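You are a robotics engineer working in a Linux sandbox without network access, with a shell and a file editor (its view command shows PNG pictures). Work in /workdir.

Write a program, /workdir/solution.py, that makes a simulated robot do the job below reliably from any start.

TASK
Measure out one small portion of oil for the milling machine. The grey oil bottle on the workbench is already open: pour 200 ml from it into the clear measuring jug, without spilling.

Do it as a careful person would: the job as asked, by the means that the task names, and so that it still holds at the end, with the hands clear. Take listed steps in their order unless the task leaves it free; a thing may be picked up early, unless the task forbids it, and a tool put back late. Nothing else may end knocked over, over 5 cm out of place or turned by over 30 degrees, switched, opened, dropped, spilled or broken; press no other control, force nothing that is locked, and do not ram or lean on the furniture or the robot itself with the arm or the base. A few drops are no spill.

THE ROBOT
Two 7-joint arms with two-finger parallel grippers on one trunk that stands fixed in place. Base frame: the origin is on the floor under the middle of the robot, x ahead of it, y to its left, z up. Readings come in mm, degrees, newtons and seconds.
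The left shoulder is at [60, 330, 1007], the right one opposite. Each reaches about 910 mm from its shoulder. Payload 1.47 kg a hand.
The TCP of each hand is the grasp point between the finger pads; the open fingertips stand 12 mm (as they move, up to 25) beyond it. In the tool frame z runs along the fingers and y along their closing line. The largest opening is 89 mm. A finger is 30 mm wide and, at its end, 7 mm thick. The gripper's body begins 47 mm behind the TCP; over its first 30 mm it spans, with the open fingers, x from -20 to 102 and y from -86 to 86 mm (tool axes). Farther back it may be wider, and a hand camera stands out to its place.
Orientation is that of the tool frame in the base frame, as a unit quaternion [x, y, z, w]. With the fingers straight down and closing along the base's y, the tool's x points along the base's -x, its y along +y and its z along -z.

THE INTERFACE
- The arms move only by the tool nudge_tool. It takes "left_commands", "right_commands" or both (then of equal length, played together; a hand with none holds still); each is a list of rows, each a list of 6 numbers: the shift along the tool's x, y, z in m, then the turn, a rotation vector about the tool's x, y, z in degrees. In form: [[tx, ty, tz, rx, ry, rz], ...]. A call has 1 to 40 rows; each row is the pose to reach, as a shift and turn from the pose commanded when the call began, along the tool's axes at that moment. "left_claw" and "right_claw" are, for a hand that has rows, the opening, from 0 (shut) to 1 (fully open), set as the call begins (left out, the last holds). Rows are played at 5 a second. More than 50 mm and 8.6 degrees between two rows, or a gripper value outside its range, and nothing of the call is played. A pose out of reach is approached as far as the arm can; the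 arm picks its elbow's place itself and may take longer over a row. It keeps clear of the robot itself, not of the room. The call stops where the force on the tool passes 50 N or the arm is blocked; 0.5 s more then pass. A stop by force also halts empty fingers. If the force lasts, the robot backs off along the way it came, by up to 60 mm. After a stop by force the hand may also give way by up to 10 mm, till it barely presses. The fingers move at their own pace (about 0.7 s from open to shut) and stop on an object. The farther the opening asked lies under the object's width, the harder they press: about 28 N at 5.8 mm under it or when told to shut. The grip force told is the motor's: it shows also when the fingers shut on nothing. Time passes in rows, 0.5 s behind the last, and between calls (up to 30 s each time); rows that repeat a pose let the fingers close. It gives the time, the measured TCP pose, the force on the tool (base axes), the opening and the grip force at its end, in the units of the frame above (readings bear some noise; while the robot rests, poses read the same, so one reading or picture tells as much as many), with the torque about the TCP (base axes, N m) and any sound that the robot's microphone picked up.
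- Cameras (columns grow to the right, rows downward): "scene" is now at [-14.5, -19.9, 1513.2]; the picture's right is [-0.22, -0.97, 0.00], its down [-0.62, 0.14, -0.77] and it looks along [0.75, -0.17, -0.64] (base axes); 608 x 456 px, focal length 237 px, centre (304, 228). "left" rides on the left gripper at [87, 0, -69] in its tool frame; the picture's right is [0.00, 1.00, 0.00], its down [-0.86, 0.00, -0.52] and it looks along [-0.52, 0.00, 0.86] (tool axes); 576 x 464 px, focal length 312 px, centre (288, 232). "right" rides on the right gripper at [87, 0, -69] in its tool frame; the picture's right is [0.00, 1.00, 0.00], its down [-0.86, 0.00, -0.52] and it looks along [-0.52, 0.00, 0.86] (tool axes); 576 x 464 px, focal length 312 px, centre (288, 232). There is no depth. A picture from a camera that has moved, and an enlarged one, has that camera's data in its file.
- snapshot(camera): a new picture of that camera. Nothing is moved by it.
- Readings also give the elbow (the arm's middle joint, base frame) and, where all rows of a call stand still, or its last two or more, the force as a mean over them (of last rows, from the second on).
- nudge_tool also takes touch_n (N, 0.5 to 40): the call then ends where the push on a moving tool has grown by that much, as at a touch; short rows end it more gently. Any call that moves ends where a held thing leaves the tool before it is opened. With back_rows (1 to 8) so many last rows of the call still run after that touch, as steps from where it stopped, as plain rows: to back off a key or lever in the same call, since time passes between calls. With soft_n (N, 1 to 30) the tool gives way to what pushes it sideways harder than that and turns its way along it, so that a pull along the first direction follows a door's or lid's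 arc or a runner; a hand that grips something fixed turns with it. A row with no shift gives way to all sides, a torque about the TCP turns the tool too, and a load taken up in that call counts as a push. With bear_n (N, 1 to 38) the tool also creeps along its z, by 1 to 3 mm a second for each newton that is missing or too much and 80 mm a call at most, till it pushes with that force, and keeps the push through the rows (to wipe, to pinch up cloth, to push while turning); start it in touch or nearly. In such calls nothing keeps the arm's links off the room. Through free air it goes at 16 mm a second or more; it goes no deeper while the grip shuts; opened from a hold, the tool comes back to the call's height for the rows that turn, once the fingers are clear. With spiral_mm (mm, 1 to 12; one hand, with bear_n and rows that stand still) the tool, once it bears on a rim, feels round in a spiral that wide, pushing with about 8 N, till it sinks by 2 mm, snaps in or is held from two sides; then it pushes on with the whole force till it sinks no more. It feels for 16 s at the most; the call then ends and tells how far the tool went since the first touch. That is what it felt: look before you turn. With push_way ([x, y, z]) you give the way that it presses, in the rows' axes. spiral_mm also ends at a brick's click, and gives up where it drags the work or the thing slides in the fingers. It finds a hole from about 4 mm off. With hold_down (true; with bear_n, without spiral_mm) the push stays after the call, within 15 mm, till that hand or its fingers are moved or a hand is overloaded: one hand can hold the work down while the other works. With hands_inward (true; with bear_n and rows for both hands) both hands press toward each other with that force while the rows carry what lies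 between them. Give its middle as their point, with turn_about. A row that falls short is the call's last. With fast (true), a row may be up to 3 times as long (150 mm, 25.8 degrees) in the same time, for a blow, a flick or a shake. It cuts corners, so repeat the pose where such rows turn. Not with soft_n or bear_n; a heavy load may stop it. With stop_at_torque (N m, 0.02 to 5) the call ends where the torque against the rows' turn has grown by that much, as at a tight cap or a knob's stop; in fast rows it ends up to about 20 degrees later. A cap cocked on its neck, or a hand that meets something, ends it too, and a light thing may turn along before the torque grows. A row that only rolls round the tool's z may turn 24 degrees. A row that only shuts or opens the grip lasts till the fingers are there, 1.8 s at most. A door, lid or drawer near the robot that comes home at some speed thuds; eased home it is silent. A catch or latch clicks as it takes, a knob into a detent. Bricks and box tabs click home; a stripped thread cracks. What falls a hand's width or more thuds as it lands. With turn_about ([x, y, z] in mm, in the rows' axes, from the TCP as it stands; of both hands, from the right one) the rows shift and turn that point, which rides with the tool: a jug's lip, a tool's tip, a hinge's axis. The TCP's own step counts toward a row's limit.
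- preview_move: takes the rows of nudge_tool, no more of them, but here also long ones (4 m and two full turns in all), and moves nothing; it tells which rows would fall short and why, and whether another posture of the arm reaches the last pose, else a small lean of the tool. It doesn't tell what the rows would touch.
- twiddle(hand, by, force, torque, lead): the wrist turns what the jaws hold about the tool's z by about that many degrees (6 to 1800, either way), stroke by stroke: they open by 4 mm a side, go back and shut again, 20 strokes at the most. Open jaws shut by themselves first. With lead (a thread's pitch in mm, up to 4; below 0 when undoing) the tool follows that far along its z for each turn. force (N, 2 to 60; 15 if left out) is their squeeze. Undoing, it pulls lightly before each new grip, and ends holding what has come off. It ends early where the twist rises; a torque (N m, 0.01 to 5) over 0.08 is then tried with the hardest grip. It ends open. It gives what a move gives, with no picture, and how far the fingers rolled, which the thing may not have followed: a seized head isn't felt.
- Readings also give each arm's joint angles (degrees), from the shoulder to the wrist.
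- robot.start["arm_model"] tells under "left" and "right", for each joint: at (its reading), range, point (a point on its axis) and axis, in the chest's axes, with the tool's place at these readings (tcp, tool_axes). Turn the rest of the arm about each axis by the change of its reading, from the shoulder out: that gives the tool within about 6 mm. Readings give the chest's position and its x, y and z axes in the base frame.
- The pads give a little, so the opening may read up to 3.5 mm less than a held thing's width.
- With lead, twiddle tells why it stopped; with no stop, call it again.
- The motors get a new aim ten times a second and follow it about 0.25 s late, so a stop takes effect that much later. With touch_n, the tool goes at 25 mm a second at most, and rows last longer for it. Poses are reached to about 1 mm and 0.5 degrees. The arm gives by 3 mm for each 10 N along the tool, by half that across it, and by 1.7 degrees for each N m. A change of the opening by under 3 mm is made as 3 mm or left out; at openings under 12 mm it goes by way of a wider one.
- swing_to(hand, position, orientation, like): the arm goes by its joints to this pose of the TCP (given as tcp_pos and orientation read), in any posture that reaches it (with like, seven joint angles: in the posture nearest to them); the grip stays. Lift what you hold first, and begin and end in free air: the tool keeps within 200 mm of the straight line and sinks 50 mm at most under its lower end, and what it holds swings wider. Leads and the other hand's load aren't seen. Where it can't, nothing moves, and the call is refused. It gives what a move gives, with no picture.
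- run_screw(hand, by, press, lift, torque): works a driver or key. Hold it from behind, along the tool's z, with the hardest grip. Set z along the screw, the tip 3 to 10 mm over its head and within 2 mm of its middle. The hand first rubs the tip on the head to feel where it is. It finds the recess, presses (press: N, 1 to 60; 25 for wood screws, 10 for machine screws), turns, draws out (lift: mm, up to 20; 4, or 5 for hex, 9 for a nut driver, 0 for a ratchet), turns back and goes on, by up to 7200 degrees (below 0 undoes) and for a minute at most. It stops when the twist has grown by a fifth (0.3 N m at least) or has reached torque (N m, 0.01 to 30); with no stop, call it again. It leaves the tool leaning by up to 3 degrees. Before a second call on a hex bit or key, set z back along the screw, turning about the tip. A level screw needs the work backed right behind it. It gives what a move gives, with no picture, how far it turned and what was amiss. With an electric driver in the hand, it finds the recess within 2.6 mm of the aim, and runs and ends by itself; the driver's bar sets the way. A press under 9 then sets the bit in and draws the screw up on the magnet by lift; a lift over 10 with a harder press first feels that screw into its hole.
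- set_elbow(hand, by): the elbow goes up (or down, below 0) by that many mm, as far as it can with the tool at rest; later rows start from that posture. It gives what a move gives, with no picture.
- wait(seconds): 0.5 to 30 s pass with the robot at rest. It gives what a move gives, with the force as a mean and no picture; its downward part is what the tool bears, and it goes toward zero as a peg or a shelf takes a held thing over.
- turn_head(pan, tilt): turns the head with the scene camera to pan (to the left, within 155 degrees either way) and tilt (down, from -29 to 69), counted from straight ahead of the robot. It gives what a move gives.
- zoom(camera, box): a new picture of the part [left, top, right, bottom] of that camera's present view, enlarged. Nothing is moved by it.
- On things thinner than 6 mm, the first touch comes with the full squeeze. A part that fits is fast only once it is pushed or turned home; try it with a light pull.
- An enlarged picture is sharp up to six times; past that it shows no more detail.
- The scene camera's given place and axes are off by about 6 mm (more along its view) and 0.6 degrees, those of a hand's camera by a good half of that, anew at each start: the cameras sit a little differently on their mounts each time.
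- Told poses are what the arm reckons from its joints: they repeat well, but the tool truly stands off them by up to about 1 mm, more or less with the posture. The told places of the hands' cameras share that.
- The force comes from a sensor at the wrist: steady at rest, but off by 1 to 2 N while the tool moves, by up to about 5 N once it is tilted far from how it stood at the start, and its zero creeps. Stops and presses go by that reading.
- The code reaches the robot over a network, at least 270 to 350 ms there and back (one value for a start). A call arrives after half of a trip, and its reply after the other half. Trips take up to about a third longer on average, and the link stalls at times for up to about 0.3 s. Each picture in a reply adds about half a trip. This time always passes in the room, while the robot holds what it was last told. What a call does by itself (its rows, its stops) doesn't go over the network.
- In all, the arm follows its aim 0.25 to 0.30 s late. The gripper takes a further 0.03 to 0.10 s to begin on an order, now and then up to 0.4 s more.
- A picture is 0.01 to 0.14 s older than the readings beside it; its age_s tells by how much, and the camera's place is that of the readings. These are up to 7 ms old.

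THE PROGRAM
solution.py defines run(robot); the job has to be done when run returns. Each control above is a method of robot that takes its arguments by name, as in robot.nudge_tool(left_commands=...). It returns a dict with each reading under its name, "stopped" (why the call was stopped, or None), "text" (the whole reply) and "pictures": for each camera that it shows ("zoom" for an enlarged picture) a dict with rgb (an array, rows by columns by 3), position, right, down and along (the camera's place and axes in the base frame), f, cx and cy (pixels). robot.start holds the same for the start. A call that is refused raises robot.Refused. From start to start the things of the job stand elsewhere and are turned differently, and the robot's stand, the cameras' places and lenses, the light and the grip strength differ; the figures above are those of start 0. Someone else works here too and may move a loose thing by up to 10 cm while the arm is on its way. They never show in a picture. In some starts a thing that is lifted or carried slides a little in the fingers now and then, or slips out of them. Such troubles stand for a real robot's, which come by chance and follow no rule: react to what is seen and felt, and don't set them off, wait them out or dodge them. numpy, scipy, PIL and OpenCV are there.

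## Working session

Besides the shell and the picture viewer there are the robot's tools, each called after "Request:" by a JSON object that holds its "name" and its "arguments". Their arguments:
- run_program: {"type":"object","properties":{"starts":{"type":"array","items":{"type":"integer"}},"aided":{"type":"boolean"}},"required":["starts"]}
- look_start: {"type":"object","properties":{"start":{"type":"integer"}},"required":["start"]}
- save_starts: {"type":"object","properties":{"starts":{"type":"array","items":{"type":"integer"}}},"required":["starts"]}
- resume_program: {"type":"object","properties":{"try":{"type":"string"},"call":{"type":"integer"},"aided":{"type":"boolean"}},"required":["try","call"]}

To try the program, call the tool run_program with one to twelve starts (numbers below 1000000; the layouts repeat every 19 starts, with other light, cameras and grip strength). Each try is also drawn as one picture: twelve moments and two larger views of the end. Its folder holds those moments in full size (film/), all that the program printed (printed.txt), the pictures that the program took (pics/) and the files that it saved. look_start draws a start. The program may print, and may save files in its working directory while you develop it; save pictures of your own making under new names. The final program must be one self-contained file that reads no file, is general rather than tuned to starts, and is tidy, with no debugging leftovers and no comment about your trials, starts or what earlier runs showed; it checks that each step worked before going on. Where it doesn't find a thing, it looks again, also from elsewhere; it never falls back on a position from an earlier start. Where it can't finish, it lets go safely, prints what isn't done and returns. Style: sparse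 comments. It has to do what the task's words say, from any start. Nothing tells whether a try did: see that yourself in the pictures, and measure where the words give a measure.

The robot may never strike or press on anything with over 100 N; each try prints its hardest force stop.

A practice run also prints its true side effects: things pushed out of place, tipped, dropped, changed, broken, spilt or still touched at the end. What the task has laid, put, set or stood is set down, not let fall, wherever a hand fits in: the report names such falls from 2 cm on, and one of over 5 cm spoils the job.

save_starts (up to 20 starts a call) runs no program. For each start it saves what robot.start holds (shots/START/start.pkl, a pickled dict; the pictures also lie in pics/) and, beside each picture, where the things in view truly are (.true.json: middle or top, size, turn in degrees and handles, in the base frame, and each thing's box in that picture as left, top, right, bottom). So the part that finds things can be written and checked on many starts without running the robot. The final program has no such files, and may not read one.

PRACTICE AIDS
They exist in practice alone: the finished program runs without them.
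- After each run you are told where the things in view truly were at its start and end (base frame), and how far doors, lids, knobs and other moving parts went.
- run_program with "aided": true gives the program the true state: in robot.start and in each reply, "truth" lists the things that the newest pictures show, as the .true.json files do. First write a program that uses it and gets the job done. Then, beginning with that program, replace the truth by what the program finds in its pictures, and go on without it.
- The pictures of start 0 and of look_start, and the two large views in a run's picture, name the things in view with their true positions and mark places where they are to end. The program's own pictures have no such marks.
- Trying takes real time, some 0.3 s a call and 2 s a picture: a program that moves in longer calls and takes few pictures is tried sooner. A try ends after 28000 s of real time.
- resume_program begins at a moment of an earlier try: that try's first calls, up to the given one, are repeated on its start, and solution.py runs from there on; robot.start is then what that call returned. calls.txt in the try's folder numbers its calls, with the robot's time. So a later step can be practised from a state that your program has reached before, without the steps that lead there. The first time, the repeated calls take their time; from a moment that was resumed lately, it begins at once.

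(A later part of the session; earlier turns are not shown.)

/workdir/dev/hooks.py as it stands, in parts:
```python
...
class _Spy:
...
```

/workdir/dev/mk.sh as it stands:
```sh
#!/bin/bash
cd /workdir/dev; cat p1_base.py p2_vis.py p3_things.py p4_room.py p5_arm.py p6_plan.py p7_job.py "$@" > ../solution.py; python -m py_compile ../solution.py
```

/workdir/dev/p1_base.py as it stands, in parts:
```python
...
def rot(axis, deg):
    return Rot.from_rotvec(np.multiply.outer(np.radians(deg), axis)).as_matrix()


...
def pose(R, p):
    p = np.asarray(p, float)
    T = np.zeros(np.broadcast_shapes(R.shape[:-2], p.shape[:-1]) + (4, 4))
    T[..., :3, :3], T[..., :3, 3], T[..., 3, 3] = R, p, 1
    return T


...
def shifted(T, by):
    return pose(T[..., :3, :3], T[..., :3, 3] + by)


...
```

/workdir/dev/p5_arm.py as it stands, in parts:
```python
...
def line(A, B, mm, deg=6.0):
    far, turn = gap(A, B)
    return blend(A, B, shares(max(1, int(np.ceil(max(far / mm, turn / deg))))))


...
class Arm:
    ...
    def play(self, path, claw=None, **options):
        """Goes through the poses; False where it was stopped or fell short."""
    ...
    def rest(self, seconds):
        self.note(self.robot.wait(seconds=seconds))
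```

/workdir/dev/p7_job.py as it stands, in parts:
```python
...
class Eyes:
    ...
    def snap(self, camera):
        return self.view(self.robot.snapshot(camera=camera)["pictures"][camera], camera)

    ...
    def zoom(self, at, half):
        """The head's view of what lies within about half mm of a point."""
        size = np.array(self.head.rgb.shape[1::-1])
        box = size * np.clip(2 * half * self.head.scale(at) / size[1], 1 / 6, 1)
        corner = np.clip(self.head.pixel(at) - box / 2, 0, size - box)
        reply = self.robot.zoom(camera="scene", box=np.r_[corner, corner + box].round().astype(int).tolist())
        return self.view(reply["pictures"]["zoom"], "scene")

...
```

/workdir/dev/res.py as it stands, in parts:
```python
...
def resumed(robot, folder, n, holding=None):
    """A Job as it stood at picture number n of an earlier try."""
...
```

View /tmp/m.png

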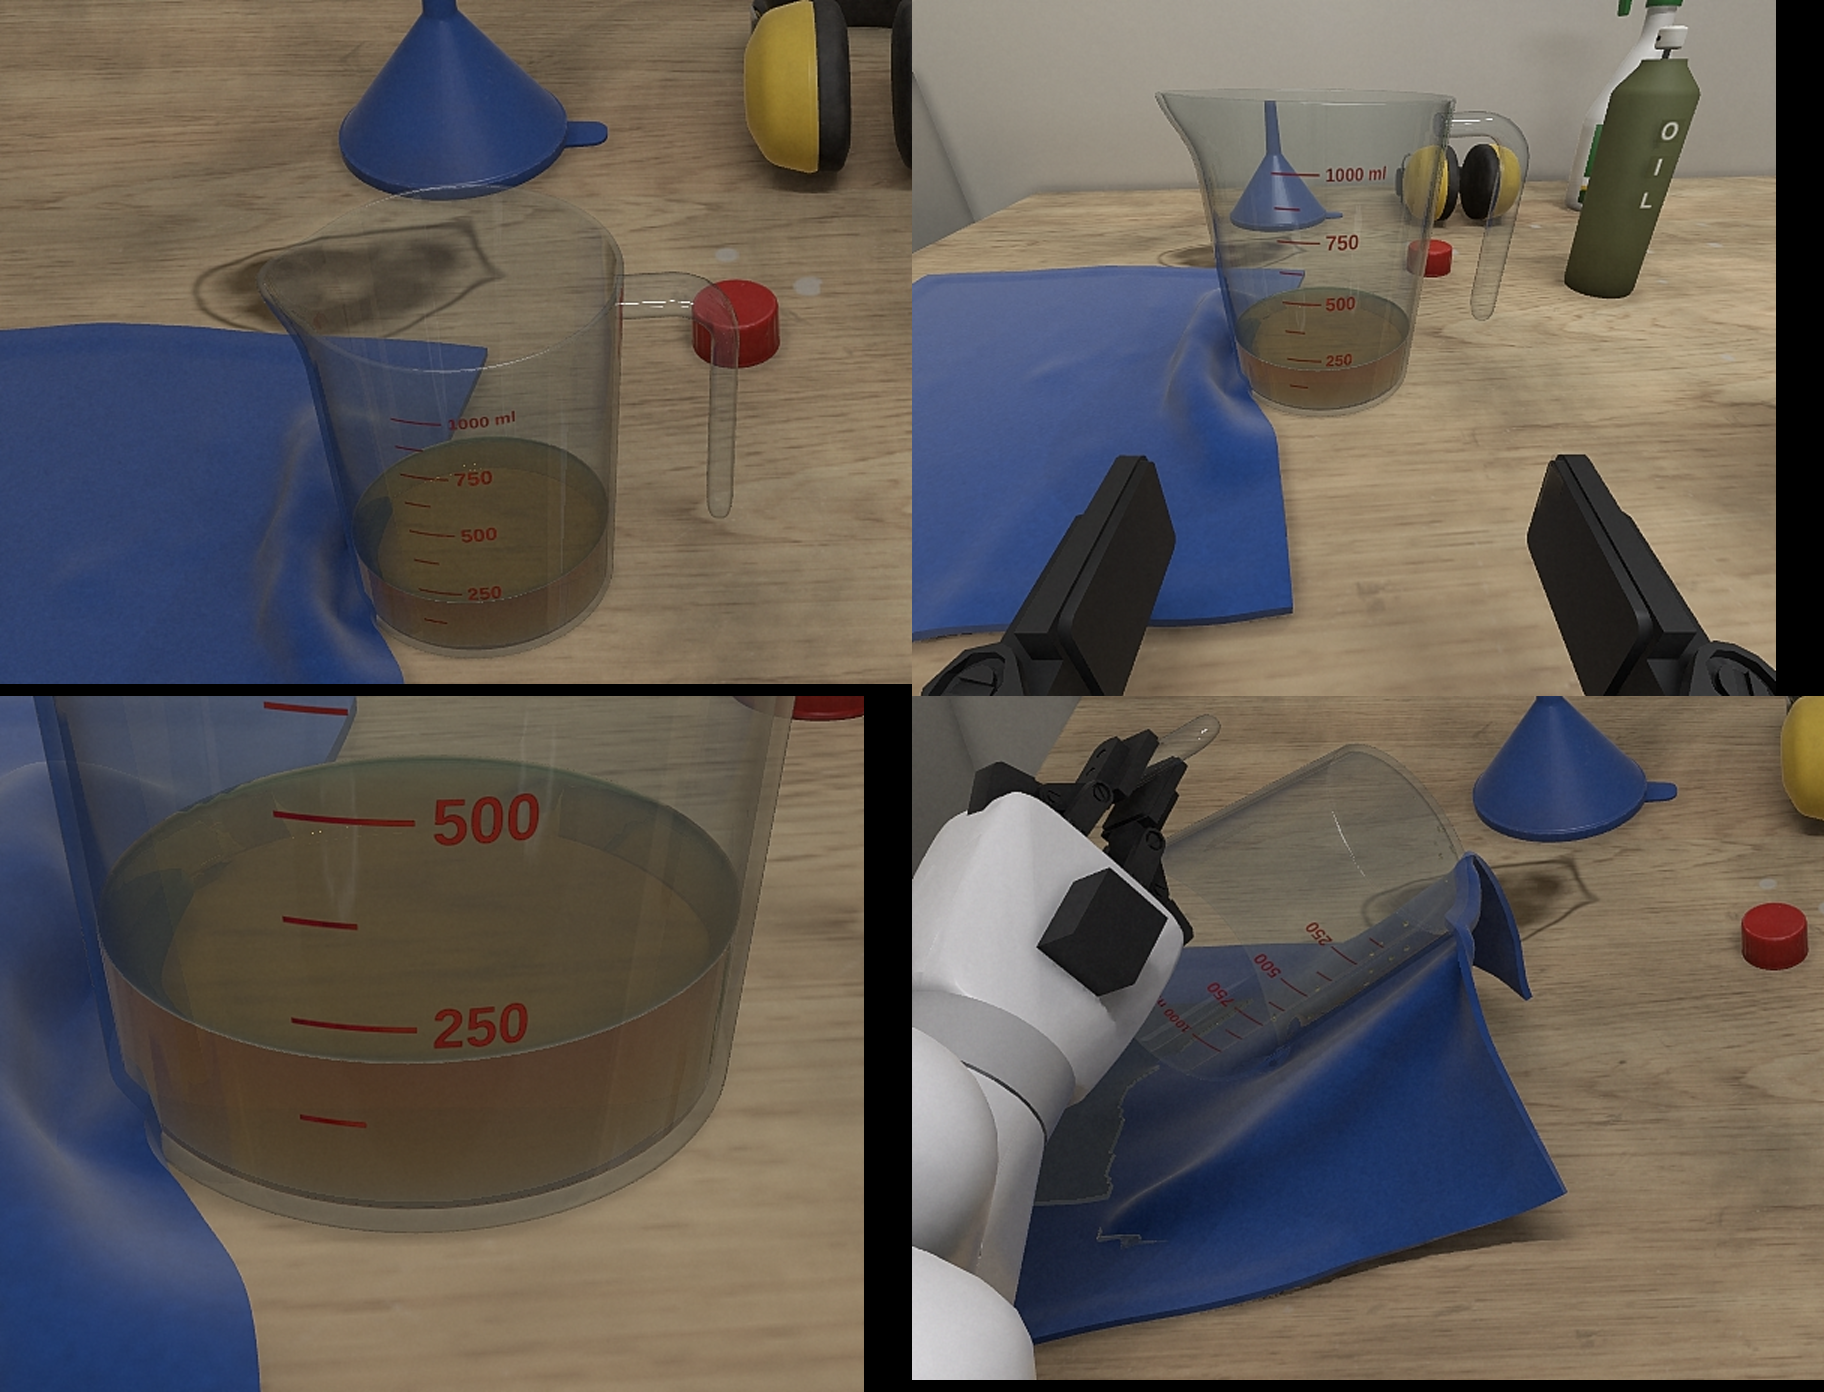

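```bash
cd /workdir/dev; tail -9 ../runs/025_start1/calls.txt; grep -n "#1[4-6]" ../runs/025_start1/log.txt | cut -c1-160; cat > exp13.py <<'E'
def run(robot):
    robot = _Spy(robot)
    job = resumed(robot, "022_start1", 999, None)
    L = job.arms["left"]
    L.rest(2); print(L.force)
    L.play(line(L.T, shifted(L.T, [0, 30, 420]), 12))
    L.rest(2); print(L.force)
    T = L.T
    L.play(np.array([pose(rot([1, 0, 0], t) @ T[:3, :3], T[:3, 3]) for t in np.arange(4, 125, 4)]))
    L.rest(29); print(L.force); job.eyes.snap("scene"); job.eyes.zoom(L.at[:3, 3], 170)
E
./mk.sh hooks.py res.py exp13.py
```

```text
213 293.4 s nudge_tool
214 295.6 s nudge_tool
215 297.9 s nudge_tool
216 300.1 s nudge_tool
217 302.4 s nudge_tool
218 304.4 s nudge_tool
219 310.1 s nudge_tool
220 330.9 s wait
221 331.2 s zoom
8:  #14 nudge_tool left 7 300.1 [700.5   2.8 957.8] [-92 -71 101 110 -12 -21  81] F [-1.9 -1.8  0.4] M [0.12, -0.02, 0.2] 35.6  
9:  #15 nudge_tool left 5 302.4 [701.4   4.4 958.6] [-92 -72 101 110 -12 -20  80] F [-1.8  1.5  2.3] M [0.53, -0.07, 0.3] 10.0  
10:  #16 nudge_tool left 6 304.4 [697.4   4.6 984.1] [-93 -66 101 112 -15 -23  79] F [-0.8 -0.7 -3.5] M [-0.24, 0.04, 0.06] 10.0  
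```

Request:
{"name": "resume_program", "arguments": {"try": "025_start1", "call": 218}}

```text
start 1: the program ran to its end; ended at 357 s after 8 calls; force stops 0; side effects: jug tipped; spilled 189 ml or g; spilled 10 ml, which were soaked up; jug was pushed out of place; rag was pushed out of place; jug is still touched; picture: runs/026_start1/film.png
truly, at the start (base frame, mm): way oil bottle middle [561.0, -144.0, 991.0], turned -43.0 degrees; measuring jug middle [698.0, 104.0, 954.0], turned -91.0 degrees
truly, at the end (base frame, mm): way oil bottle middle [562.0, -145.0, 991.0], turned -44.0 degrees; measuring jug middle [714.0, -4.0, 1475.0], turned 92.0 degrees; microfibre cloth middle [726.0, 83.0, 1320.0], its own corners [[663.0, 117.0, 1137.0], [768.0, 41.0, 1377.0], [719.0, 50.0, 1393.0], [781.0, 125.0, 1154.0]], 14% lying open; deburring stone middle [610.0, -490.0, 892.0], turned 0.0 degrees; job card middle [600.0, -300.0, 881.0], turned -90.0 degrees; spray button middle [800.0, -130.0, 1051.0], slid to -0.0 (shut 0.0, open 4.0)
truly, parts that move: spray button slides from 0 (shut) to 4 (open) mm: -0 at the start, -0 to -0 on the way, -0 at the end; left workbench drawer slides from 0 (shut) to 465 (open) mm: 0 at the start, 0 to 0 on the way, 0 at the end; spray bottle trigger turns from 0 (shut) to 20 (open) degrees: -0 at the start, -0 to -0 on the way, -0 at the end
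[-1.  -0.7 -3.4]
[-0.8 -0.9 -3.7]
[-1.1 -0.8 -1.9]
```

```bash
cd /workdir/runs; for s in 3 11; do echo == $s; grep -n -B7 -A12 "setback" 010_start$s/log.txt | cut -c1-190 | grep -v fit_ ; done; for s in 3 8 11 16; do echo == $s; grep -E "track|taken" 010_start$s/log.txt | sed -E 's/ track ([0-9]+) (\[[^]]*\]).*/\1\2/' | tr '\n' ' ' | sed -E 's/ +/ /g'; echo; done
```

```text
== 3
12-  #26 nudge_tool left 2 38.0 [687.8 112.2 983.8] [ -5  45   3  89 -82 -58  47] F [0.4 0.8 1.4] M [0.15, 0.11, -0.1] 88.8  
14-  #29 nudge_tool left 4 40.9 [715.8  67.  969.6] [ -1  52   4  78 -82 -53  51] F [0.4 0.5 1.7] M [0.19, 0.13, -0.1] 88.8  
16-  #33 nudge_tool left 5 46.1 [715.4  66.7 970.1] [ -1  52   4  79 -82 -53  50] F [-0.8  0.4  1.8] M [0.24, 0.11, -0.07] 57.3  
17-  #34 nudge_tool left 5 48.5 [716.1  67.9 993.3] [ -1  50   4  77 -84 -53  54] F [1.  0.8 3.3] M [0.18, 0.01, -0.11] 57.3  
18:setback the bottle didn't come up
19-  #36 nudge_tool left 4 52.8 [714.5  67.4 993.2] [ -1  49   4  78 -84 -53  54] F [-1.6  1.5  4.8] M [0.11, 0.04, -0.17] 57.3  
20- track 37 [21.  0.  0.] 0.76 0.48 [727.1  47.  993.8] ([727.0, 47.0, 992.0], 122.0, 0)
23-  #40 nudge_tool left 32 60.6 [715.7  67.  993.3] [ -1  49   4  77 -84 -52  55] F [ 0.5  1.  -2.7] M [0.24, 0.14, -0.15] 57.3 stopped in row 19 (left hand): the force on the tool changed 
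24-  #41 nudge_tool left 5 63.0 [715.7  67.  993.3] [ -1  49   4  77 -84 -52  55] F [0.5 0.6 1.8] M [0.21, 0.15, -0.12] 88.8  
25-  #42 nudge_tool left 4 64.7 [ 659.8  157.1 1022.2] [ -9  36   1  96 -86 -62  50] F [0.5 0.6 1.5] M [0.18, 0.12, -0.12] 88.8  
26-  #43 nudge_tool left 5 66.6 [ 659.7  157.7 1152. ] [ -7  30  -2  79 -97 -63  76] F [0.9 0.8 1.4] M [0.14, 0.13, -0.18] 88.8  
28-  #46 swing_to left 0 70.8 [ 479.5  319.8 1249.4] [ 12 -45  -9 135   1  35  -9] F [0.4 0.5 2.1] M [-0.01, 0.27, -0.05] 88.8  
30-survey 3.89 879.76 590.0 650.0 [729.6 47.9 879.8 y122.2 t0.0] [799.4 271.7 882.7 y0.4 t1.8]
== 11
143-  #145 nudge_tool left 2 192.5 [586.5 -34.9 983.2] [  28   13    1  120  132   36 -146] F [ 0.7  0.  -0.1] M [-0.01, 0.0, -0.08] 88.3  
145-  #148 nudge_tool left 4 195.2 [616.1 -80.  969.6] [  30   22    2  109  134   33 -146] F [ 0.7  0.1 -0.3] M [-0.03, -0.01, -0.09] 88.3  
147-  #152 nudge_tool left 5 200.1 [615.6 -79.7 969.5] [  30   22    2  109  134   33 -147] F [ 0.1 -0.1 -0.4] M [-0.02, -0.07, -0.07] 57.4  
148-  #153 nudge_tool left 5 202.5 [616.2 -79.6 994. ] [  30   20    2  108  132   31 -143] F [-0.1  1.   2.2] M [-0.08, -0.18, -0.07] 57.4  
149:setback the bottle didn't come up
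150-  #155 nudge_tool left 2 206.2 [616.2 -79.6 994. ] [  30   20    2  108  132   31 -143] F [0.  1.  2.2] M [-0.07, -0.18, -0.08] 57.4  
151- track 156 [0. 0. 0.] 0.53 0.32 [ 629.5  -99.4 1015.7] ([630.0, -97.0, 992.0], 126.0, 0)
154-  #159 nudge_tool left 32 210.3 [616.4 -79.6 994.1] [  30   20    2  108  132   31 -143] F [ 1.   0.2 -0.7] M [-0.14, -0.21, -0.09] 57.4 stopped in row 4 (left hand): the force on the to
155-   TRUTH way oil bottle ([630.0, -97.0, 991.0], 126.0, 0)
156-  #160 nudge_tool left 5 212.6 [616.2 -79.6 994. ] [  30   20    2  108  132   31 -143] F [ 0.5  0.1 -0.4] M [-0.03, -0.02, -0.06] 88.7  
157-  #161 nudge_tool left 4 214.2 [ 556.     9.5 1021.9] [  26    0    0  129  125   36 -139] F [ 0.   0.5 -0.8] M [-0.09, -0.06, -0.04] 88.7  
158-  #162 nudge_tool left 5 216.1 [ 556.6    8.9 1152.6] [  27   -9    2  122  102   27 -111] F [ 0.6  0.1 -0.6] M [-0.06, -0.03, -0.08] 88.7  
160-  #165 swing_to left 0 220.3 [ 479.8  320.  1249.9] [ 12 -45  -9 134   1  36  -9] F [ 0.8  0.2 -0.5] M [-0.02, 0.01, -0.03] 88.7  
== 3
37[21. 0. 0.] 80[0. 0. 0.] taken left side 180 weight 7.37 84[0. 0. 0.] 87[0. 0. 0.] 90[0. 0. 0.] 93[21. 0. 1.5] 96[24. -6. -3.] 98[ 24. -10. -3.] 100[ 24. -12. -3.] 102[ 22.5 -12. -3. ] 104[ 21. -12. -3.] 106[ 22.5 -12. -3. ] 108[ 22.5 -12. -3. ] 110[ 22.5 -12. -3. ] 112[ 22.5 -12. -3. ] 114[ 22.5 -12. -3. ] 116[ 22.5 -12. -3. ] 118[ 22.5 -11. -3. ] 120[ 24. -11. -3.] 122[ 25.5 -12. -3. ] 124[ 25.5 -12. -3. ] 126[ 24. -12. -3.] 129[ 21. -10. -1.5] 131[21. -8. 3.] 133[21. -8. 3.] 135[21. -8. 3.] 138[21. -8. 3.] 142[21. -8. 3.] 145[21. -8. 3.] 
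== 8
36[-1.5 1. 0. ] taken right side 0 weight 7.98 38[ 3. 1. -3.] 63[0. 0. 0.] taken left side 0 weight 7.87 66[-1.5 0. 0. ] 69[3. 0. 0.] 72[ 4.5 -1. 0. ] 75[ 9. -1. 0.] 78[ 9. -1. -1.5] 80[ 9. -1. -1.5] 82[ 7.5 -1. -3. ] 84[ 9. -1. -3.] 86[ 9. -1. -3.] 88[ 9. -1. -3.] 90[ 9. -2. -3.] 92[ 9. -2. -3.] 94[ 9. -1. -3.] 96[ 9. -1. -3.] 98[ 9. -2. -3.] 100[ 9. -2. -3.] 102[ 9. -2. -3.] 104[ 9. -2. -3.] 106[ 9. -2. -3.] 109[ 9. -2. -3.] 111[ 7.5 -1. 1.5] 113[10.5 -3. 3. ] 115[13.5 -3. 3. ] 118[12. -3. 0.] 121[12. -3. -1.5] 147[-1.5 0. -1.5] taken left side 0 weight 6.28 149[-3. 1. -1.5] 
== 11
36[-1.5 0. -1.5] taken left side 180 weight 6.38 38[-1.5 0. 0. ] 63[-1.5 1. 0. ] taken left side 180 weight 6.68 66[-1.5 1. 0. ] 70[-1.5 2. -1.5] 73[3. 0. 0.] 76[ 4.5 0. -3. ] 79[ 6. -1. -3.] 81[ 6. -1. -3.] 83[ 6. -1. -3.] 85[ 6. -1. -3.] 87[ 6. -1. -3.] 89[ 6. -1. -3.] 91[ 6. -1. -3.] 93[ 6. -1. -3.] 95[ 6. -2. -3.] 97[ 6. -2. -3.] 99[ 6. -2. -3.] 101[ 7.5 -2. -3. ] 103[ 7.5 -2. -3. ] 105[ 7.5 -2. -3. ] 107[ 7.5 -2. -3. ] 109[ 7.5 -2. -3. ] 111[ 7.5 -2. -3. ] 113[ 7.5 -2. -3. ] 116[ 7.5 -3. -1.5] 118[ 6. -2. -3.] 120[ 4.5 -2. -1.5] 122[ 4.5 -2. -1.5] 125[ 4.5 -2. -1.5] 129[ 9. -6. 3.] 156[0. 0. 0.] 199[-1.5 0. 0. ] taken left side 180 weight 4.5 201[-3. 0. 0.] 
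== 16
36[ 0. 0. -1.5] taken right neck 270 weight 7.83 38[-1.5 0. -3. ] 41[-3. 0. -3.] 66[-3. 1. -1.5] taken left side 180 weight 7.93 69[-3. 1. 0.] 73[4.5 0. 1.5] 76[10.5 -3. 0. ] 79[10.5 -2. -1.5] 82[12. -2. -3.] 84[12. -3. -3.] 86[12. -3. -3.] 88[12. -3. -3.] 90[12. -3. -3.] 92[13.5 -3. -3. ] 94[12. -3. -3.] 96[12. -3. -3.] 98[12. -3. -3.] 100[13.5 -3. -3. ] 102[13.5 -3. -3. ] 104[12. -3. -3.] 106[12. -3. -3.] 108[12. -3. -3.] 110[12. -3. -3.] 113[13.5 -4. -1.5] 115[10.5 -2. -1.5] 117[ 9. -3. 0.] 119[ 9. -3. 1.5] 122[ 9. -3. 1.5] 126[ 9. -3. 0.] 152[-1.5 0. -1.5] taken right neck 240 weight 6.26 154[-1.5 0. -1.5] 157[-1.5 0. -1.5] 
```

```bash
cd /workdir/runs; for s in 6 9 13 16; do echo == $s; grep -E "^dose|^poured|^final|^taken" 010_start$s/log.txt | cut -d'[' -f1 | tr '\n' ';' | sed 's/dose //g'; echo; done; for s in 1 9 12 15 10; do echo == $s; grep -E "^dose|^poured|^final|^taken" 011_start$s/log.txt | cut -d'[' -f1 | tr '\n' ';' | sed 's/dose //g'; echo; done
```

```text
== 6
taken left neck 240 weight 7.55;taken left side 180 weight 7.79;122.2 75.53 786.84 0.0 0.0 ;124.1 76.7 756.84 0.0 0.0 ;125.8 77.69 726.84 0.0 0.0 ;127.4 78.68 696.84 0.1 0.03 ;129.0 79.44 666.84 2.29 0.72 ;130.7 80.1 636.84 8.33 2.49 ;132.3 80.88 601.84 19.58 5.24 ;133.9 81.65 566.84 26.88 5.79 ;135.5 82.42 531.84 46.37 8.37 ;137.2 83.15 498.56 65.92 11.83 ;138.7 83.8 468.94 94.65 15.09 ;140.3 84.2 450.98 115.38 15.95 ;142.0 84.36 443.76 136.54 12.69 ;143.6 84.47 438.68 153.73 11.62 ;145.2 84.51 436.95 172.8 11.33 ;poured 189.38;final 191.13;taken right neck 270 weight 5.98;
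== 9
taken left side 180 weight 6.52;75.2 79.75 653.16 0.0 0.0 ;76.8 80.41 623.16 0.0 0.0 ;78.8 81.07 593.16 0.0 0.0 ;80.5 81.73 563.16 0.0 0.0 ;82.2 82.39 533.16 0.31 0.09 ;83.8 83.05 503.16 3.12 0.95 ;85.5 83.71 473.16 11.15 3.28 ;87.2 84.48 438.16 23.33 5.94 ;88.9 85.25 403.16 32.01 6.14 ;90.6 86.02 368.16 53.2 8.78 ;92.3 86.76 334.58 75.68 12.85 ;94.1 87.38 306.28 105.0 14.8 ;95.8 87.78 288.38 133.35 16.48 ;97.5 87.75 289.65 153.67 14.32 ;poured 186.13;final 184.55;
== 13
taken right neck 270 weight 7.84;taken left side 180 weight 7.78;119.9 75.59 785.79 0.0 0.0 ;121.5 76.73 755.79 0.0 0.0 ;123.0 77.72 725.79 0.0 0.0 ;124.5 78.71 695.79 1.15 0.38 ;126.1 79.47 665.79 10.21 3.29 ;127.6 80.24 630.79 21.04 6.42 ;129.1 81.01 595.79 27.92 5.9 ;130.6 81.78 560.79 42.26 7.07 ;132.2 82.54 526.4 67.23 12.68 ;133.7 83.14 499.15 99.34 18.41 ;135.2 83.31 491.18 120.56 17.78 ;136.8 83.29 492.35 139.52 12.96 ;138.4 83.32 490.62 153.25 10.21 ;139.9 83.41 486.91 160.39 6.73 ;141.4 83.58 479.01 170.75 5.83 ;142.9 83.78 469.76 184.79 8.14 ;poured 195.16;final 192.66;taken right neck 240 weight 5.98;
== 16
taken right neck 270 weight 7.83;taken left side 180 weight 7.93;118.0 74.76 801.58 0.0 0.0 ;119.8 76.21 771.58 0.0 0.0 ;121.4 77.2 741.58 0.0 0.0 ;123.1 78.19 711.58 0.21 0.06 ;124.9 79.12 681.58 5.21 1.49 ;126.7 79.89 646.58 15.94 4.37 ;128.4 80.66 611.58 26.46 6.07 ;130.1 81.43 576.58 36.92 6.17 ;131.7 82.2 541.58 57.62 9.44 ;133.3 82.9 509.8 88.85 16.23 ;135.0 83.34 489.93 117.01 18.0 ;136.7 83.42 486.22 135.17 13.62 ;138.3 83.5 482.42 148.13 9.43 ;140.1 83.62 477.23 164.44 8.61 ;141.9 83.79 469.56 175.94 7.73 ;poured 194.7;final 194.6;taken right neck 240 weight 6.26;
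== 1
taken left side 180 weight 7.74;78.0 77.86 721.58 0.0 0.0 ;79.5 78.85 691.58 0.0 0.0 ;81.1 79.56 661.58 1.98 0.64 ;83.5 80.22 631.58 12.92 3.23 ;85.2 80.99 596.58 19.79 4.34 ;86.8 81.76 561.58 26.15 4.01 ;88.4 82.53 526.58 31.53 3.67 ;89.9 83.3 491.58 53.63 8.87 ;92.3 84.0 459.88 92.58 15.66 ;93.8 84.7 428.08 121.16 17.32 ;95.4 84.69 428.5 141.24 15.7 ;97.0 84.6 432.47 159.81 12.08 ;98.7 84.63 431.38 173.15 9.67 ;
== 9
taken left side 180 weight 6.44;111.1 81.25 584.74 0.0 0.0 ;112.9 81.91 554.74 0.0 0.0 ;114.6 82.57 524.74 0.0 0.0 ;116.3 83.23 494.74 0.1 0.03 ;118.1 83.89 464.74 9.9 2.83 ;119.9 84.66 429.74 20.0 5.53 ;121.6 85.44 394.74 27.6 5.06 ;123.5 86.21 359.74 39.12 5.31 ;125.2 86.98 324.74 59.56 8.88 ;126.9 87.71 291.28 93.14 15.89 ;128.6 88.15 271.21 116.18 16.65 ;130.2 88.31 264.27 144.65 15.61 ;131.9 88.22 268.12 162.13 13.92 ;poured 181.82;final 185.85;
== 12
taken left side 180 weight 7.41;106.7 79.0 686.84 0.0 0.0 ;108.2 79.66 656.84 0.0 0.0 ;110.0 80.32 626.84 0.52 0.16 ;111.5 80.99 596.84 3.02 0.92 ;113.1 81.65 566.84 6.88 2.05 ;114.7 82.42 531.84 18.85 4.95 ;116.2 83.19 496.84 26.77 6.42 ;117.8 83.96 461.84 46.82 9.02 ;119.5 84.67 429.47 65.21 11.65 ;121.1 85.33 399.61 91.55 13.55 ;122.7 85.87 375.21 114.42 15.38 ;124.3 86.06 366.25 141.95 15.75 ;125.8 85.97 370.3 156.6 13.61 ;127.4 85.92 372.71 172.61 9.89 ;poured 185.14;final 189.39;
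== 15
taken left side 180 weight 6.36;104.1 81.44 576.32 0.0 0.0 ;105.6 82.1 546.32 0.0 0.0 ;107.1 82.76 516.32 0.0 0.0 ;108.7 83.42 486.32 0.73 0.24 ;110.2 84.08 456.32 10.0 3.23 ;111.7 84.85 421.32 19.27 6.18 ;113.2 85.62 386.32 24.9 4.97 ;114.8 86.39 351.32 33.95 4.73 ;116.3 87.16 316.32 54.87 9.67 ;117.8 87.83 285.82 84.52 16.86 ;119.3 88.25 266.85 105.68 16.94 ;120.9 88.43 258.65 133.15 15.69 ;122.5 88.41 259.74 152.73 14.7 ;124.0 88.35 262.32 162.11 9.34 ;125.5 88.44 258.33 172.3 6.52 ;127.0 88.62 250.12 175.11 4.33 ;128.5 88.87 238.62 185.59 4.43 ;130.0 89.12 227.26 193.64 6.18 ;poured 210.43;final 211.47;
== 10
taken left side 180 weight 6.41;76.9 81.32 581.58 0.0 0.0 ;78.5 81.98 551.58 2.19 0.33 ;80.3 82.64 521.58 7.19 2.11 ;81.9 83.41 486.58 11.77 2.82 ;83.6 84.18 451.58 19.9 3.85 ;85.3 84.95 416.58 26.88 4.44 ;86.9 85.72 381.58 34.6 4.46 ;88.5 86.5 346.58 63.88 11.56 ;90.2 87.13 317.77 93.18 17.75 ;91.8 87.49 301.63 114.92 15.47 ;93.4 87.67 293.11 136.31 13.48 ;95.8 87.72 290.92 161.71 11.7 ;poured 184.26;final 181.46;
```

```bash
cd /workdir/dev; wc -l p*.py hooks.py; cat mk.sh; cat p7_job.py
```

```text
   89 p1_base.py
  159 p2_vis.py
  207 p3_things.py
   79 p4_room.py
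  157 p5_arm.py
  188 p6_plan.py
  361 p7_job.py
   58 hooks.py
 1298 total
#!/bin/bash
cd /workdir/dev; cat p1_base.py p2_vis.py p3_things.py p4_room.py p5_arm.py p6_plan.py p7_job.py "$@" > ../solution.py; python -m py_compile ../solution.py


# ---------------------------------------------------------------- the oil

# What the bottle can hold at each tilt.
TILTS = np.array([50, 60, 65, 70, 73, 76, 79, 91, 96, 105])
CAPACITY_ML = np.array([990, 950, 920, 874, 835, 778, 687, 142, -30, -200])


def tilt_keeping(ml):
    return float(np.interp(-ml, -CAPACITY_ML, TILTS))


def oil_in(jug, view):
    """The volume in the jug, from the far edge of the oil's surface; a puddle counts as a little."""
    away = jug[:3, 3] - view.eye
    arc = np.degrees(np.arctan2(away[1], away[0])) + np.linspace(-55, 55, 45)
    z = np.arange(-2, 70, 0.25)
    blue = view.sample(view.log[..., 2], jug_wall(arc, z[:, None], 3.0) + jug[:3, 3] + z[:, None, None] * (jug[:3, 2] - UP))
    step = ndimage.gaussian_filter1d(np.median(blue[8:] - blue[:-8], axis=1), 1.5)
    k = 1 + step[1:-1].argmax()
    floor = placed(jug, jug_wall(np.arange(0, 360, 10), 4.0, np.arange(10, 50, 5)[:, None]))
    yellow = (view.sample(view.tint, floor)[..., 1] - view.wood[1] > 0.15).mean()
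    if step[k] < 0.15:
        return 30 * yellow
    return max(30 * yellow, np.interp(z[k + 4] + 0.25 * peak(step[k - 1:k + 2]), MARK_HEIGHTS, MARK_ML))


# ---------------------------------------------------------------- the job

HOME = {"right": (pose(aim(10, 35), [480, -400, 1250]), [5, -40, 0, 130, 0, 40, 0]),
        "left": (pose(aim(-10, 35), [480, 320, 1250]), [12, -40, 0, 130, 0, 40, 0])}


class JugMoved(Setback):
    pass


class Hold:
    """The bottle in a hand, where it may slide down and pitch between the pads."""
    SLIPS = np.stack(np.meshgrid(np.arange(-4.5, 50, 1.5), np.arange(-12, 13), [-3, -1.5, 0, 1.5, 3]), -1).reshape(-1, 3)

    def __init__(self, arm, grasp):
        self.arm, self.grasp, self.slip, self.weight = arm, grasp, np.zeros(3), 0.0
        self.held = np.linalg.inv(grasp.tool)

    def mouth(self):
        return (self.arm.at @ self.held @ np.r_[LIP, 1])[:3]

    def track(self, view):
        slips = self.SLIPS[np.all(np.abs(self.SLIPS - self.slip - [6, 0, 0]) < [16, 7, 9], axis=1)]
        down, pitch, aside = slips.T
        helds = (pose(rot([0, 1, 0], pitch), np.outer(aside, [0, 1, 0])) @ np.linalg.inv(self.grasp.tool)
                 @ pose(np.eye(3), np.outer(-down, UP)))
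        strength = edge_strength(view, self.arm.at @ helds)
        k = (strength - np.abs(slips - self.slip) @ [0.004, 0.012, 0.005]).argmax()
        if strength[k] > max(0.5, np.median(strength) + 0.22):
            self.slip, self.held = slips[k], helds[k]
        return strength[k], np.median(strength)

    def move(self, bottles, **options):
        self.arm.go(bottles @ np.linalg.inv(self.held), **options)


class Eyes:
    def __init__(self, robot, arms):
        self.robot, self.arms = robot, arms
        self.mounts, self.wood, self.head = {}, {}, None

    def view(self, pic, camera):
        view = View(pic, camera, self.mounts.get(camera, np.zeros(6)), self.wood.get(camera))
        for arm in self.arms.values():
            if arm.name != camera:
                view.hide(*arm.chain.balls(arm.q, arm.width < 70))
        return view

    def snap(self, camera):
        return self.view(self.robot.snapshot(camera=camera)["pictures"][camera], camera)

    def turn(self, pan):
        self.robot.turn_head(pan=pan, tilt=38)
        self.head = self.snap("scene")

    def zoom(self, at, half):
        """The head's view of what lies within about half mm of a point."""
        size = np.array(self.head.rgb.shape[1::-1])
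        box = size * np.clip(2 * half * self.head.scale(at) / size[1], 1 / 6, 1)
        corner = np.clip(self.head.pixel(at) - box / 2, 0, size - box)
        reply = self.robot.zoom(camera="scene", box=np.r_[corner, corner + box].round().astype(int).tolist())
        return self.view(reply["pictures"]["zoom"], "scene")

    def tune(self, views, level):
        level, self.mounts = calibrate(views, level)
        self.wood = {v.camera: wood_tint(v, level) for v in views}
        return level

    def adjust(self, views):
        for v in views:
            v.seat(self.mounts[v.camera])
            v.wood = self.wood[v.camera]


class Job:
    def __init__(self, robot):
        self.robot = robot
        self.arms = {name: Arm(robot, name) for name in HOME}
        self.eyes = Eyes(robot, self.arms)
        self.room = self.plan = self.bottle = self.origin = None
        self.hold = self.reach = self.heading = None
        self.tilt, self.poured, self.measured = 0.0, 0.0, False

    # ------------------------------------------------------------ looking

    def hover(self, ahead, inward):
        """Moves both hands to an offset from their resting places."""
        goals = {arm: shifted(HOME[arm.name][0], [ahead, side * dy, 0])
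                 for arm, side, dy in zip(self.arms.values(), (1, -1), inward)}
        count = int(max(gap(arm.T, T)[0] for arm, T in goals.items()) / 45) + 1
        reply = self.robot.nudge_tool(**{f"{arm.name}_commands": arm.rows(blend(arm.T, T, shares(count)))
                                         for arm, T in goals.items()})
        for arm, T in goals.items():
            arm.note(reply)
            arm.T = arm.at if arm.stopped else T
        if reply["stopped"]:
            raise Setback(f"the arms were held up ({reply['stopped']})")

    def survey(self, attempt):
        """Finds the bench, the bottle, the jug and all that is in the way; each attempt looks from elsewhere."""
        eyes, aside = self.eyes, (0, 1, -1)[attempt % 3]
        hands = []
        for ahead, inward in ((0, (0, 60)), (70, (0, 60)), (70, (200, 230)), (0, (200, 230))):
            self.hover(ahead, np.array(inward) + [30 * aside, -30 * aside])
            hands.append([eyes.snap(name) for name in self.arms])
        self.hover(0, (0, 0))
        eyes.turn(-3 + 10 * aside)
        middle = eyes.zoom(np.array([720, -20 + 120 * aside, 930]), 330)
        views = [middle, *hands[0], *hands[2]]
        level = eyes.tune(views, 880.0)
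        eyes.adjust([eyes.head, middle, *np.ravel(hands)])
        bottle = find_bottle(views, level)
        if bottle is None:
            raise Setback("no standing bottle is seen")
        jugs = (find_jug(eyes.zoom(guess[:3, 3] + 70 * UP, 125), level, guess) for guess in jug_guesses(middle, level, 3))
        jug = next((jug for jug in jugs if jug is not None), None)
        if jug is None:
            raise Setback("the jug isn't seen")
        clouds = [stereo(a, b, level) for first, second in ((0, 1), (3, 2)) for a, b in zip(hands[first], hands[second])]
        self.room = Room(clouds, views + [eyes.head], level, bottle, jug)
        self.plan, self.bottle = Planner(self.arms, self.room, eyes.head.eye), bottle

    def bottle_views(self, arm):
        return [self.eyes.snap(arm.name), self.eyes.zoom(self.bottle[:3, 3] + 110 * UP, 200)]

    def watch_bottle(self, arm, refine):
        """Checks that the bottle still stands where it was seen."""
        views = self.bottle_views(arm)
        T, share = fit_bottle(views, self.bottle, (10, 10, 0, 0, 0, 10))
        far, turn = gap(T, self.bottle)
        if share < 0.3 or far > 12 or turn > 10:
            found = find_bottle(views, self.room.level, self.bottle)
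            self.bottle = self.bottle if found is None else found
            raise Setback("the bottle isn't where it was")
        if refine:
            self.bottle = T

    def jug_view(self):
        return self.eyes.zoom(self.room.jug[:3, 3] + 110 * UP, 125)

    def watch_jug(self):
        """Checks, unless it's hidden, that the jug stands where it was seen; gives the picture."""
        room, view = self.room, self.jug_view()
        T, match = fit_jug(view, room.jug, room.level)
        if match > 0.78:
            room.jug = T
        elif match < 0.5:
            wider = self.eyes.zoom(room.jug[:3, 3] + 70 * UP, 200)
            T = find_jug(wider, room.level, room.jug)
            if T is not None and gap(T, room.jug)[0] > 6:
                room.jug = T
                raise JugMoved("the jug has been moved")
        return view, match

    def watch_hold(self):
        self.hold.track(self.eyes.zoom(self.hold.mouth() - 60 * UP, 150))

    # ------------------------------------------------------------ handling

    def swing(self, arm, T, like):
        *via, like = self.plan.swing_way(arm, like, self.bottle) if self.plan else [like]
        for q in via:
            arm.swing(arm.chain.forward(q[None])[0][0], q)
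        arm.swing(T, like)

    def park(self, arm):
        T, like = HOME[arm.name]
        like = arm.chain.solve(T, np.array([like], float), 20)[0][0]
        if gap(arm.T, T)[0] > 3 or np.abs(arm.q - like).max() > 30:
            self.swing(arm, T, like)

    def take(self, arm, grasp, posture):
        self.swing(arm, self.bottle @ grasp.above, posture)
        self.reach = arm, grasp, self.bottle
        for stage in (grasp.before, blend(grasp.before, grasp.tool, shares(2))[0]):
            self.watch_bottle(arm, True)
            arm.go(line(arm.T, self.bottle @ stage, 35))
        self.watch_bottle(arm, False)
        arm.go(line(arm.T, self.bottle @ grasp.tool, 14))
        self.watch_bottle(arm, False)
        arm.rest(0.8)
        unladen = arm.force[2]
        arm.grip(0)
        if abs(arm.width - grasp.width) > 6:
            raise Setback("the fingers didn't close on the bottle")
        self.origin = self.bottle if self.origin is None else self.origin
        self.hold = Hold(arm, grasp)
        self.hold.move(line(self.bottle, shifted(self.bottle, LIFT * UP), 5))
        arm.rest(1.2)
        self.hold.weight = unladen - arm.force[2]
        if self.hold.weight < 1.5:
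            raise Setback("the bottle didn't come up")
        self.watch_hold()

    def carry(self, bottle):
        hold = self.hold
        for leg in self.plan.route(hold.arm, bottle @ np.linalg.inv(hold.held), hold.held):
            hold.move(leg)
            self.watch_hold()
            self.watch_jug()
        self.tilt = 0.0

    def put_down(self, spot):
        hold, arm = self.hold, self.hold.arm
        self.carry(shifted(spot, LIFT * UP))
        path = line(shifted(spot, LIFT * UP), shifted(spot, -16 * UP), 1.2)
        arm.play(path @ np.linalg.inv(hold.held), touch_n=3)
        if not arm.stopped:
            raise Setback("the bottle didn't meet the bench")
        self.bottle, self.hold, self.reach = spot, None, (arm, hold.grasp, arm.T @ np.linalg.inv(hold.grasp.tool))
        self.withdraw()
        self.watch_bottle(arm, True)
        self.park(arm)

    def withdraw(self):
        """Opens the hand and takes it out the way it went in."""
        arm, grasp, bottle = self.reach
        arm.grip(1)
        way = bottle @ grasp.way_in
        nearest = int(np.argmin([gap(T, arm.T)[0] for T in way]))
        self.reach = None
        for T in (way[min(nearest, 3)], way[0]):
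            arm.go(line(arm.T, T, 30))

    def move_bottle(self, spots, costs):
        arm, grasp, posture, spot = self.plan.transfer(self.bottle, spots, costs)
        self.take(arm, grasp, posture)
        self.put_down(spot)

    # ------------------------------------------------------------ pouring

    def tip(self, tilt, step, after=0):
        """Tilts the bottle over the jug, by at most step degrees a row, after so many rows at rest."""
        tilts = self.tilt + (tilt - self.tilt) * np.r_[np.zeros(after), shares(int(abs(tilt - self.tilt) / step) + 1)]
        self.tilt = max(self.tilt, tilt)
        self.hold.move(np.array([pouring(self.room.jug, self.heading, t) for t in tilts]) @ self.hold.grasp.facing)
        self.tilt = tilt

    def read(self):
        view = self.jug_view()
        self.hold.track(view)
        return oil_in(self.room.jug, view)

    def dose(self, content):
        """Lets oil run until the jug, with what is still on its way, holds the target."""
        arm, kept = self.hold.arm, content + 30
        history = [(arm.time, self.poured)]
        self.tip(tilt_keeping(kept), 2.5)
        first = self.poured
        while self.tilt < TILTS[-1]:
            ml = self.read()
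            history.append((arm.time, ml))
            (then, before), cycle = history[max(len(history) - 3, 0)], history[-1][0] - history[-2][0]
            flow = max((ml - before) / max(arm.time - then, 1), 0)
            missing = TARGET_ML - ml - 1.6 * flow
            self.log("dose", arm.time, self.tilt, kept, ml, flow, arm.force)
            if missing < flow * cycle:
                self.tip(self.tilt - 22, 5.5, int(max(missing, 0) / max(flow, 1) / 0.2))
                return
            wanted = np.clip(missing / 6, 6, 15)
            kept -= 30 if ml < first + 5 else np.clip(flow * cycle + 3 * (wanted - flow), -25, 35)
            self.tip(tilt_keeping(kept), 2.5)
        raise Setback("the bottle runs dry")

    def bring_to_jug(self):
        hold = self.hold
        self.watch_jug()
        cost, self.heading = self.plan.rate_pours(hold.arm, hold.arm.T, hold.held @ hold.grasp.facing, hold.arm.q)
        if cost == np.inf:
            raise Setback("the jug can't be reached with this hold")
        self.carry(pouring(self.room.jug, self.heading, 0) @ hold.grasp.facing)
        self.tip(45, 3.5)
        self.watch_hold()
        self.poured = oil_in(self.room.jug, self.watch_jug()[0])

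    def pour(self):
        try:
            self.bring_to_jug()
        except JugMoved:
            self.bring_to_jug()
        self.dose((self.hold.weight - 0.6) / 0.0095)
        self.hold.arm.rest(3)
        self.poured = self.read()
        self.log("poured", self.poured)
        self.measured = True
        self.tip(45, 4)
        self.watch_hold()
        self.tip(0, 4)
        self.watch_hold()

    # ------------------------------------------------------------ the whole

    def work(self, attempt):
        for arm in self.arms.values():
            self.park(arm)
        self.survey(attempt)
        if not self.measured:
            hold = self.plan.pouring_hold(self.bottle)
            if hold is None:
                self.move_bottle(*self.plan.free_spots(self.bottle))
                hold = self.plan.pouring_hold(self.bottle)
            if hold is None:
                raise Setback("the bottle can't be held for pouring")
            self.take(self.arms["left"], *hold)
            self.pour()
            self.put_down(self.bottle)
            self.log("final", oil_in(self.room.jug, self.watch_jug()[0]))
        if gap(self.bottle, self.origin)[0] > 20 or abs(wrap(yaw_of(self.bottle) - yaw_of(self.origin), 180)) > 15:
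            self.move_bottle(self.origin[None], np.zeros(1))

    def recover(self):
        hold = self.hold
        if hold and hold.arm.width > hold.grasp.width - 8:
            if self.tilt > 45:
                self.tip(45, 5)
            self.put_down(self.bottle)
        elif hold:
            self.hold, self.reach = None, (hold.arm, hold.grasp, hold.arm.T @ np.linalg.inv(hold.grasp.tool))
        if self.reach:
            self.withdraw()


def run(robot):
    job = Job(robot)
    for attempt in range(4):
        try:
            job.work(attempt)
            print(f"Done: about {job.poured:.0f} ml of oil are in the jug.")
            return
        except (Setback, robot.Refused) as trouble:
            print(f"Setback: {trouble}.")
            job.log("setback", str(trouble))
            job.recover()
```

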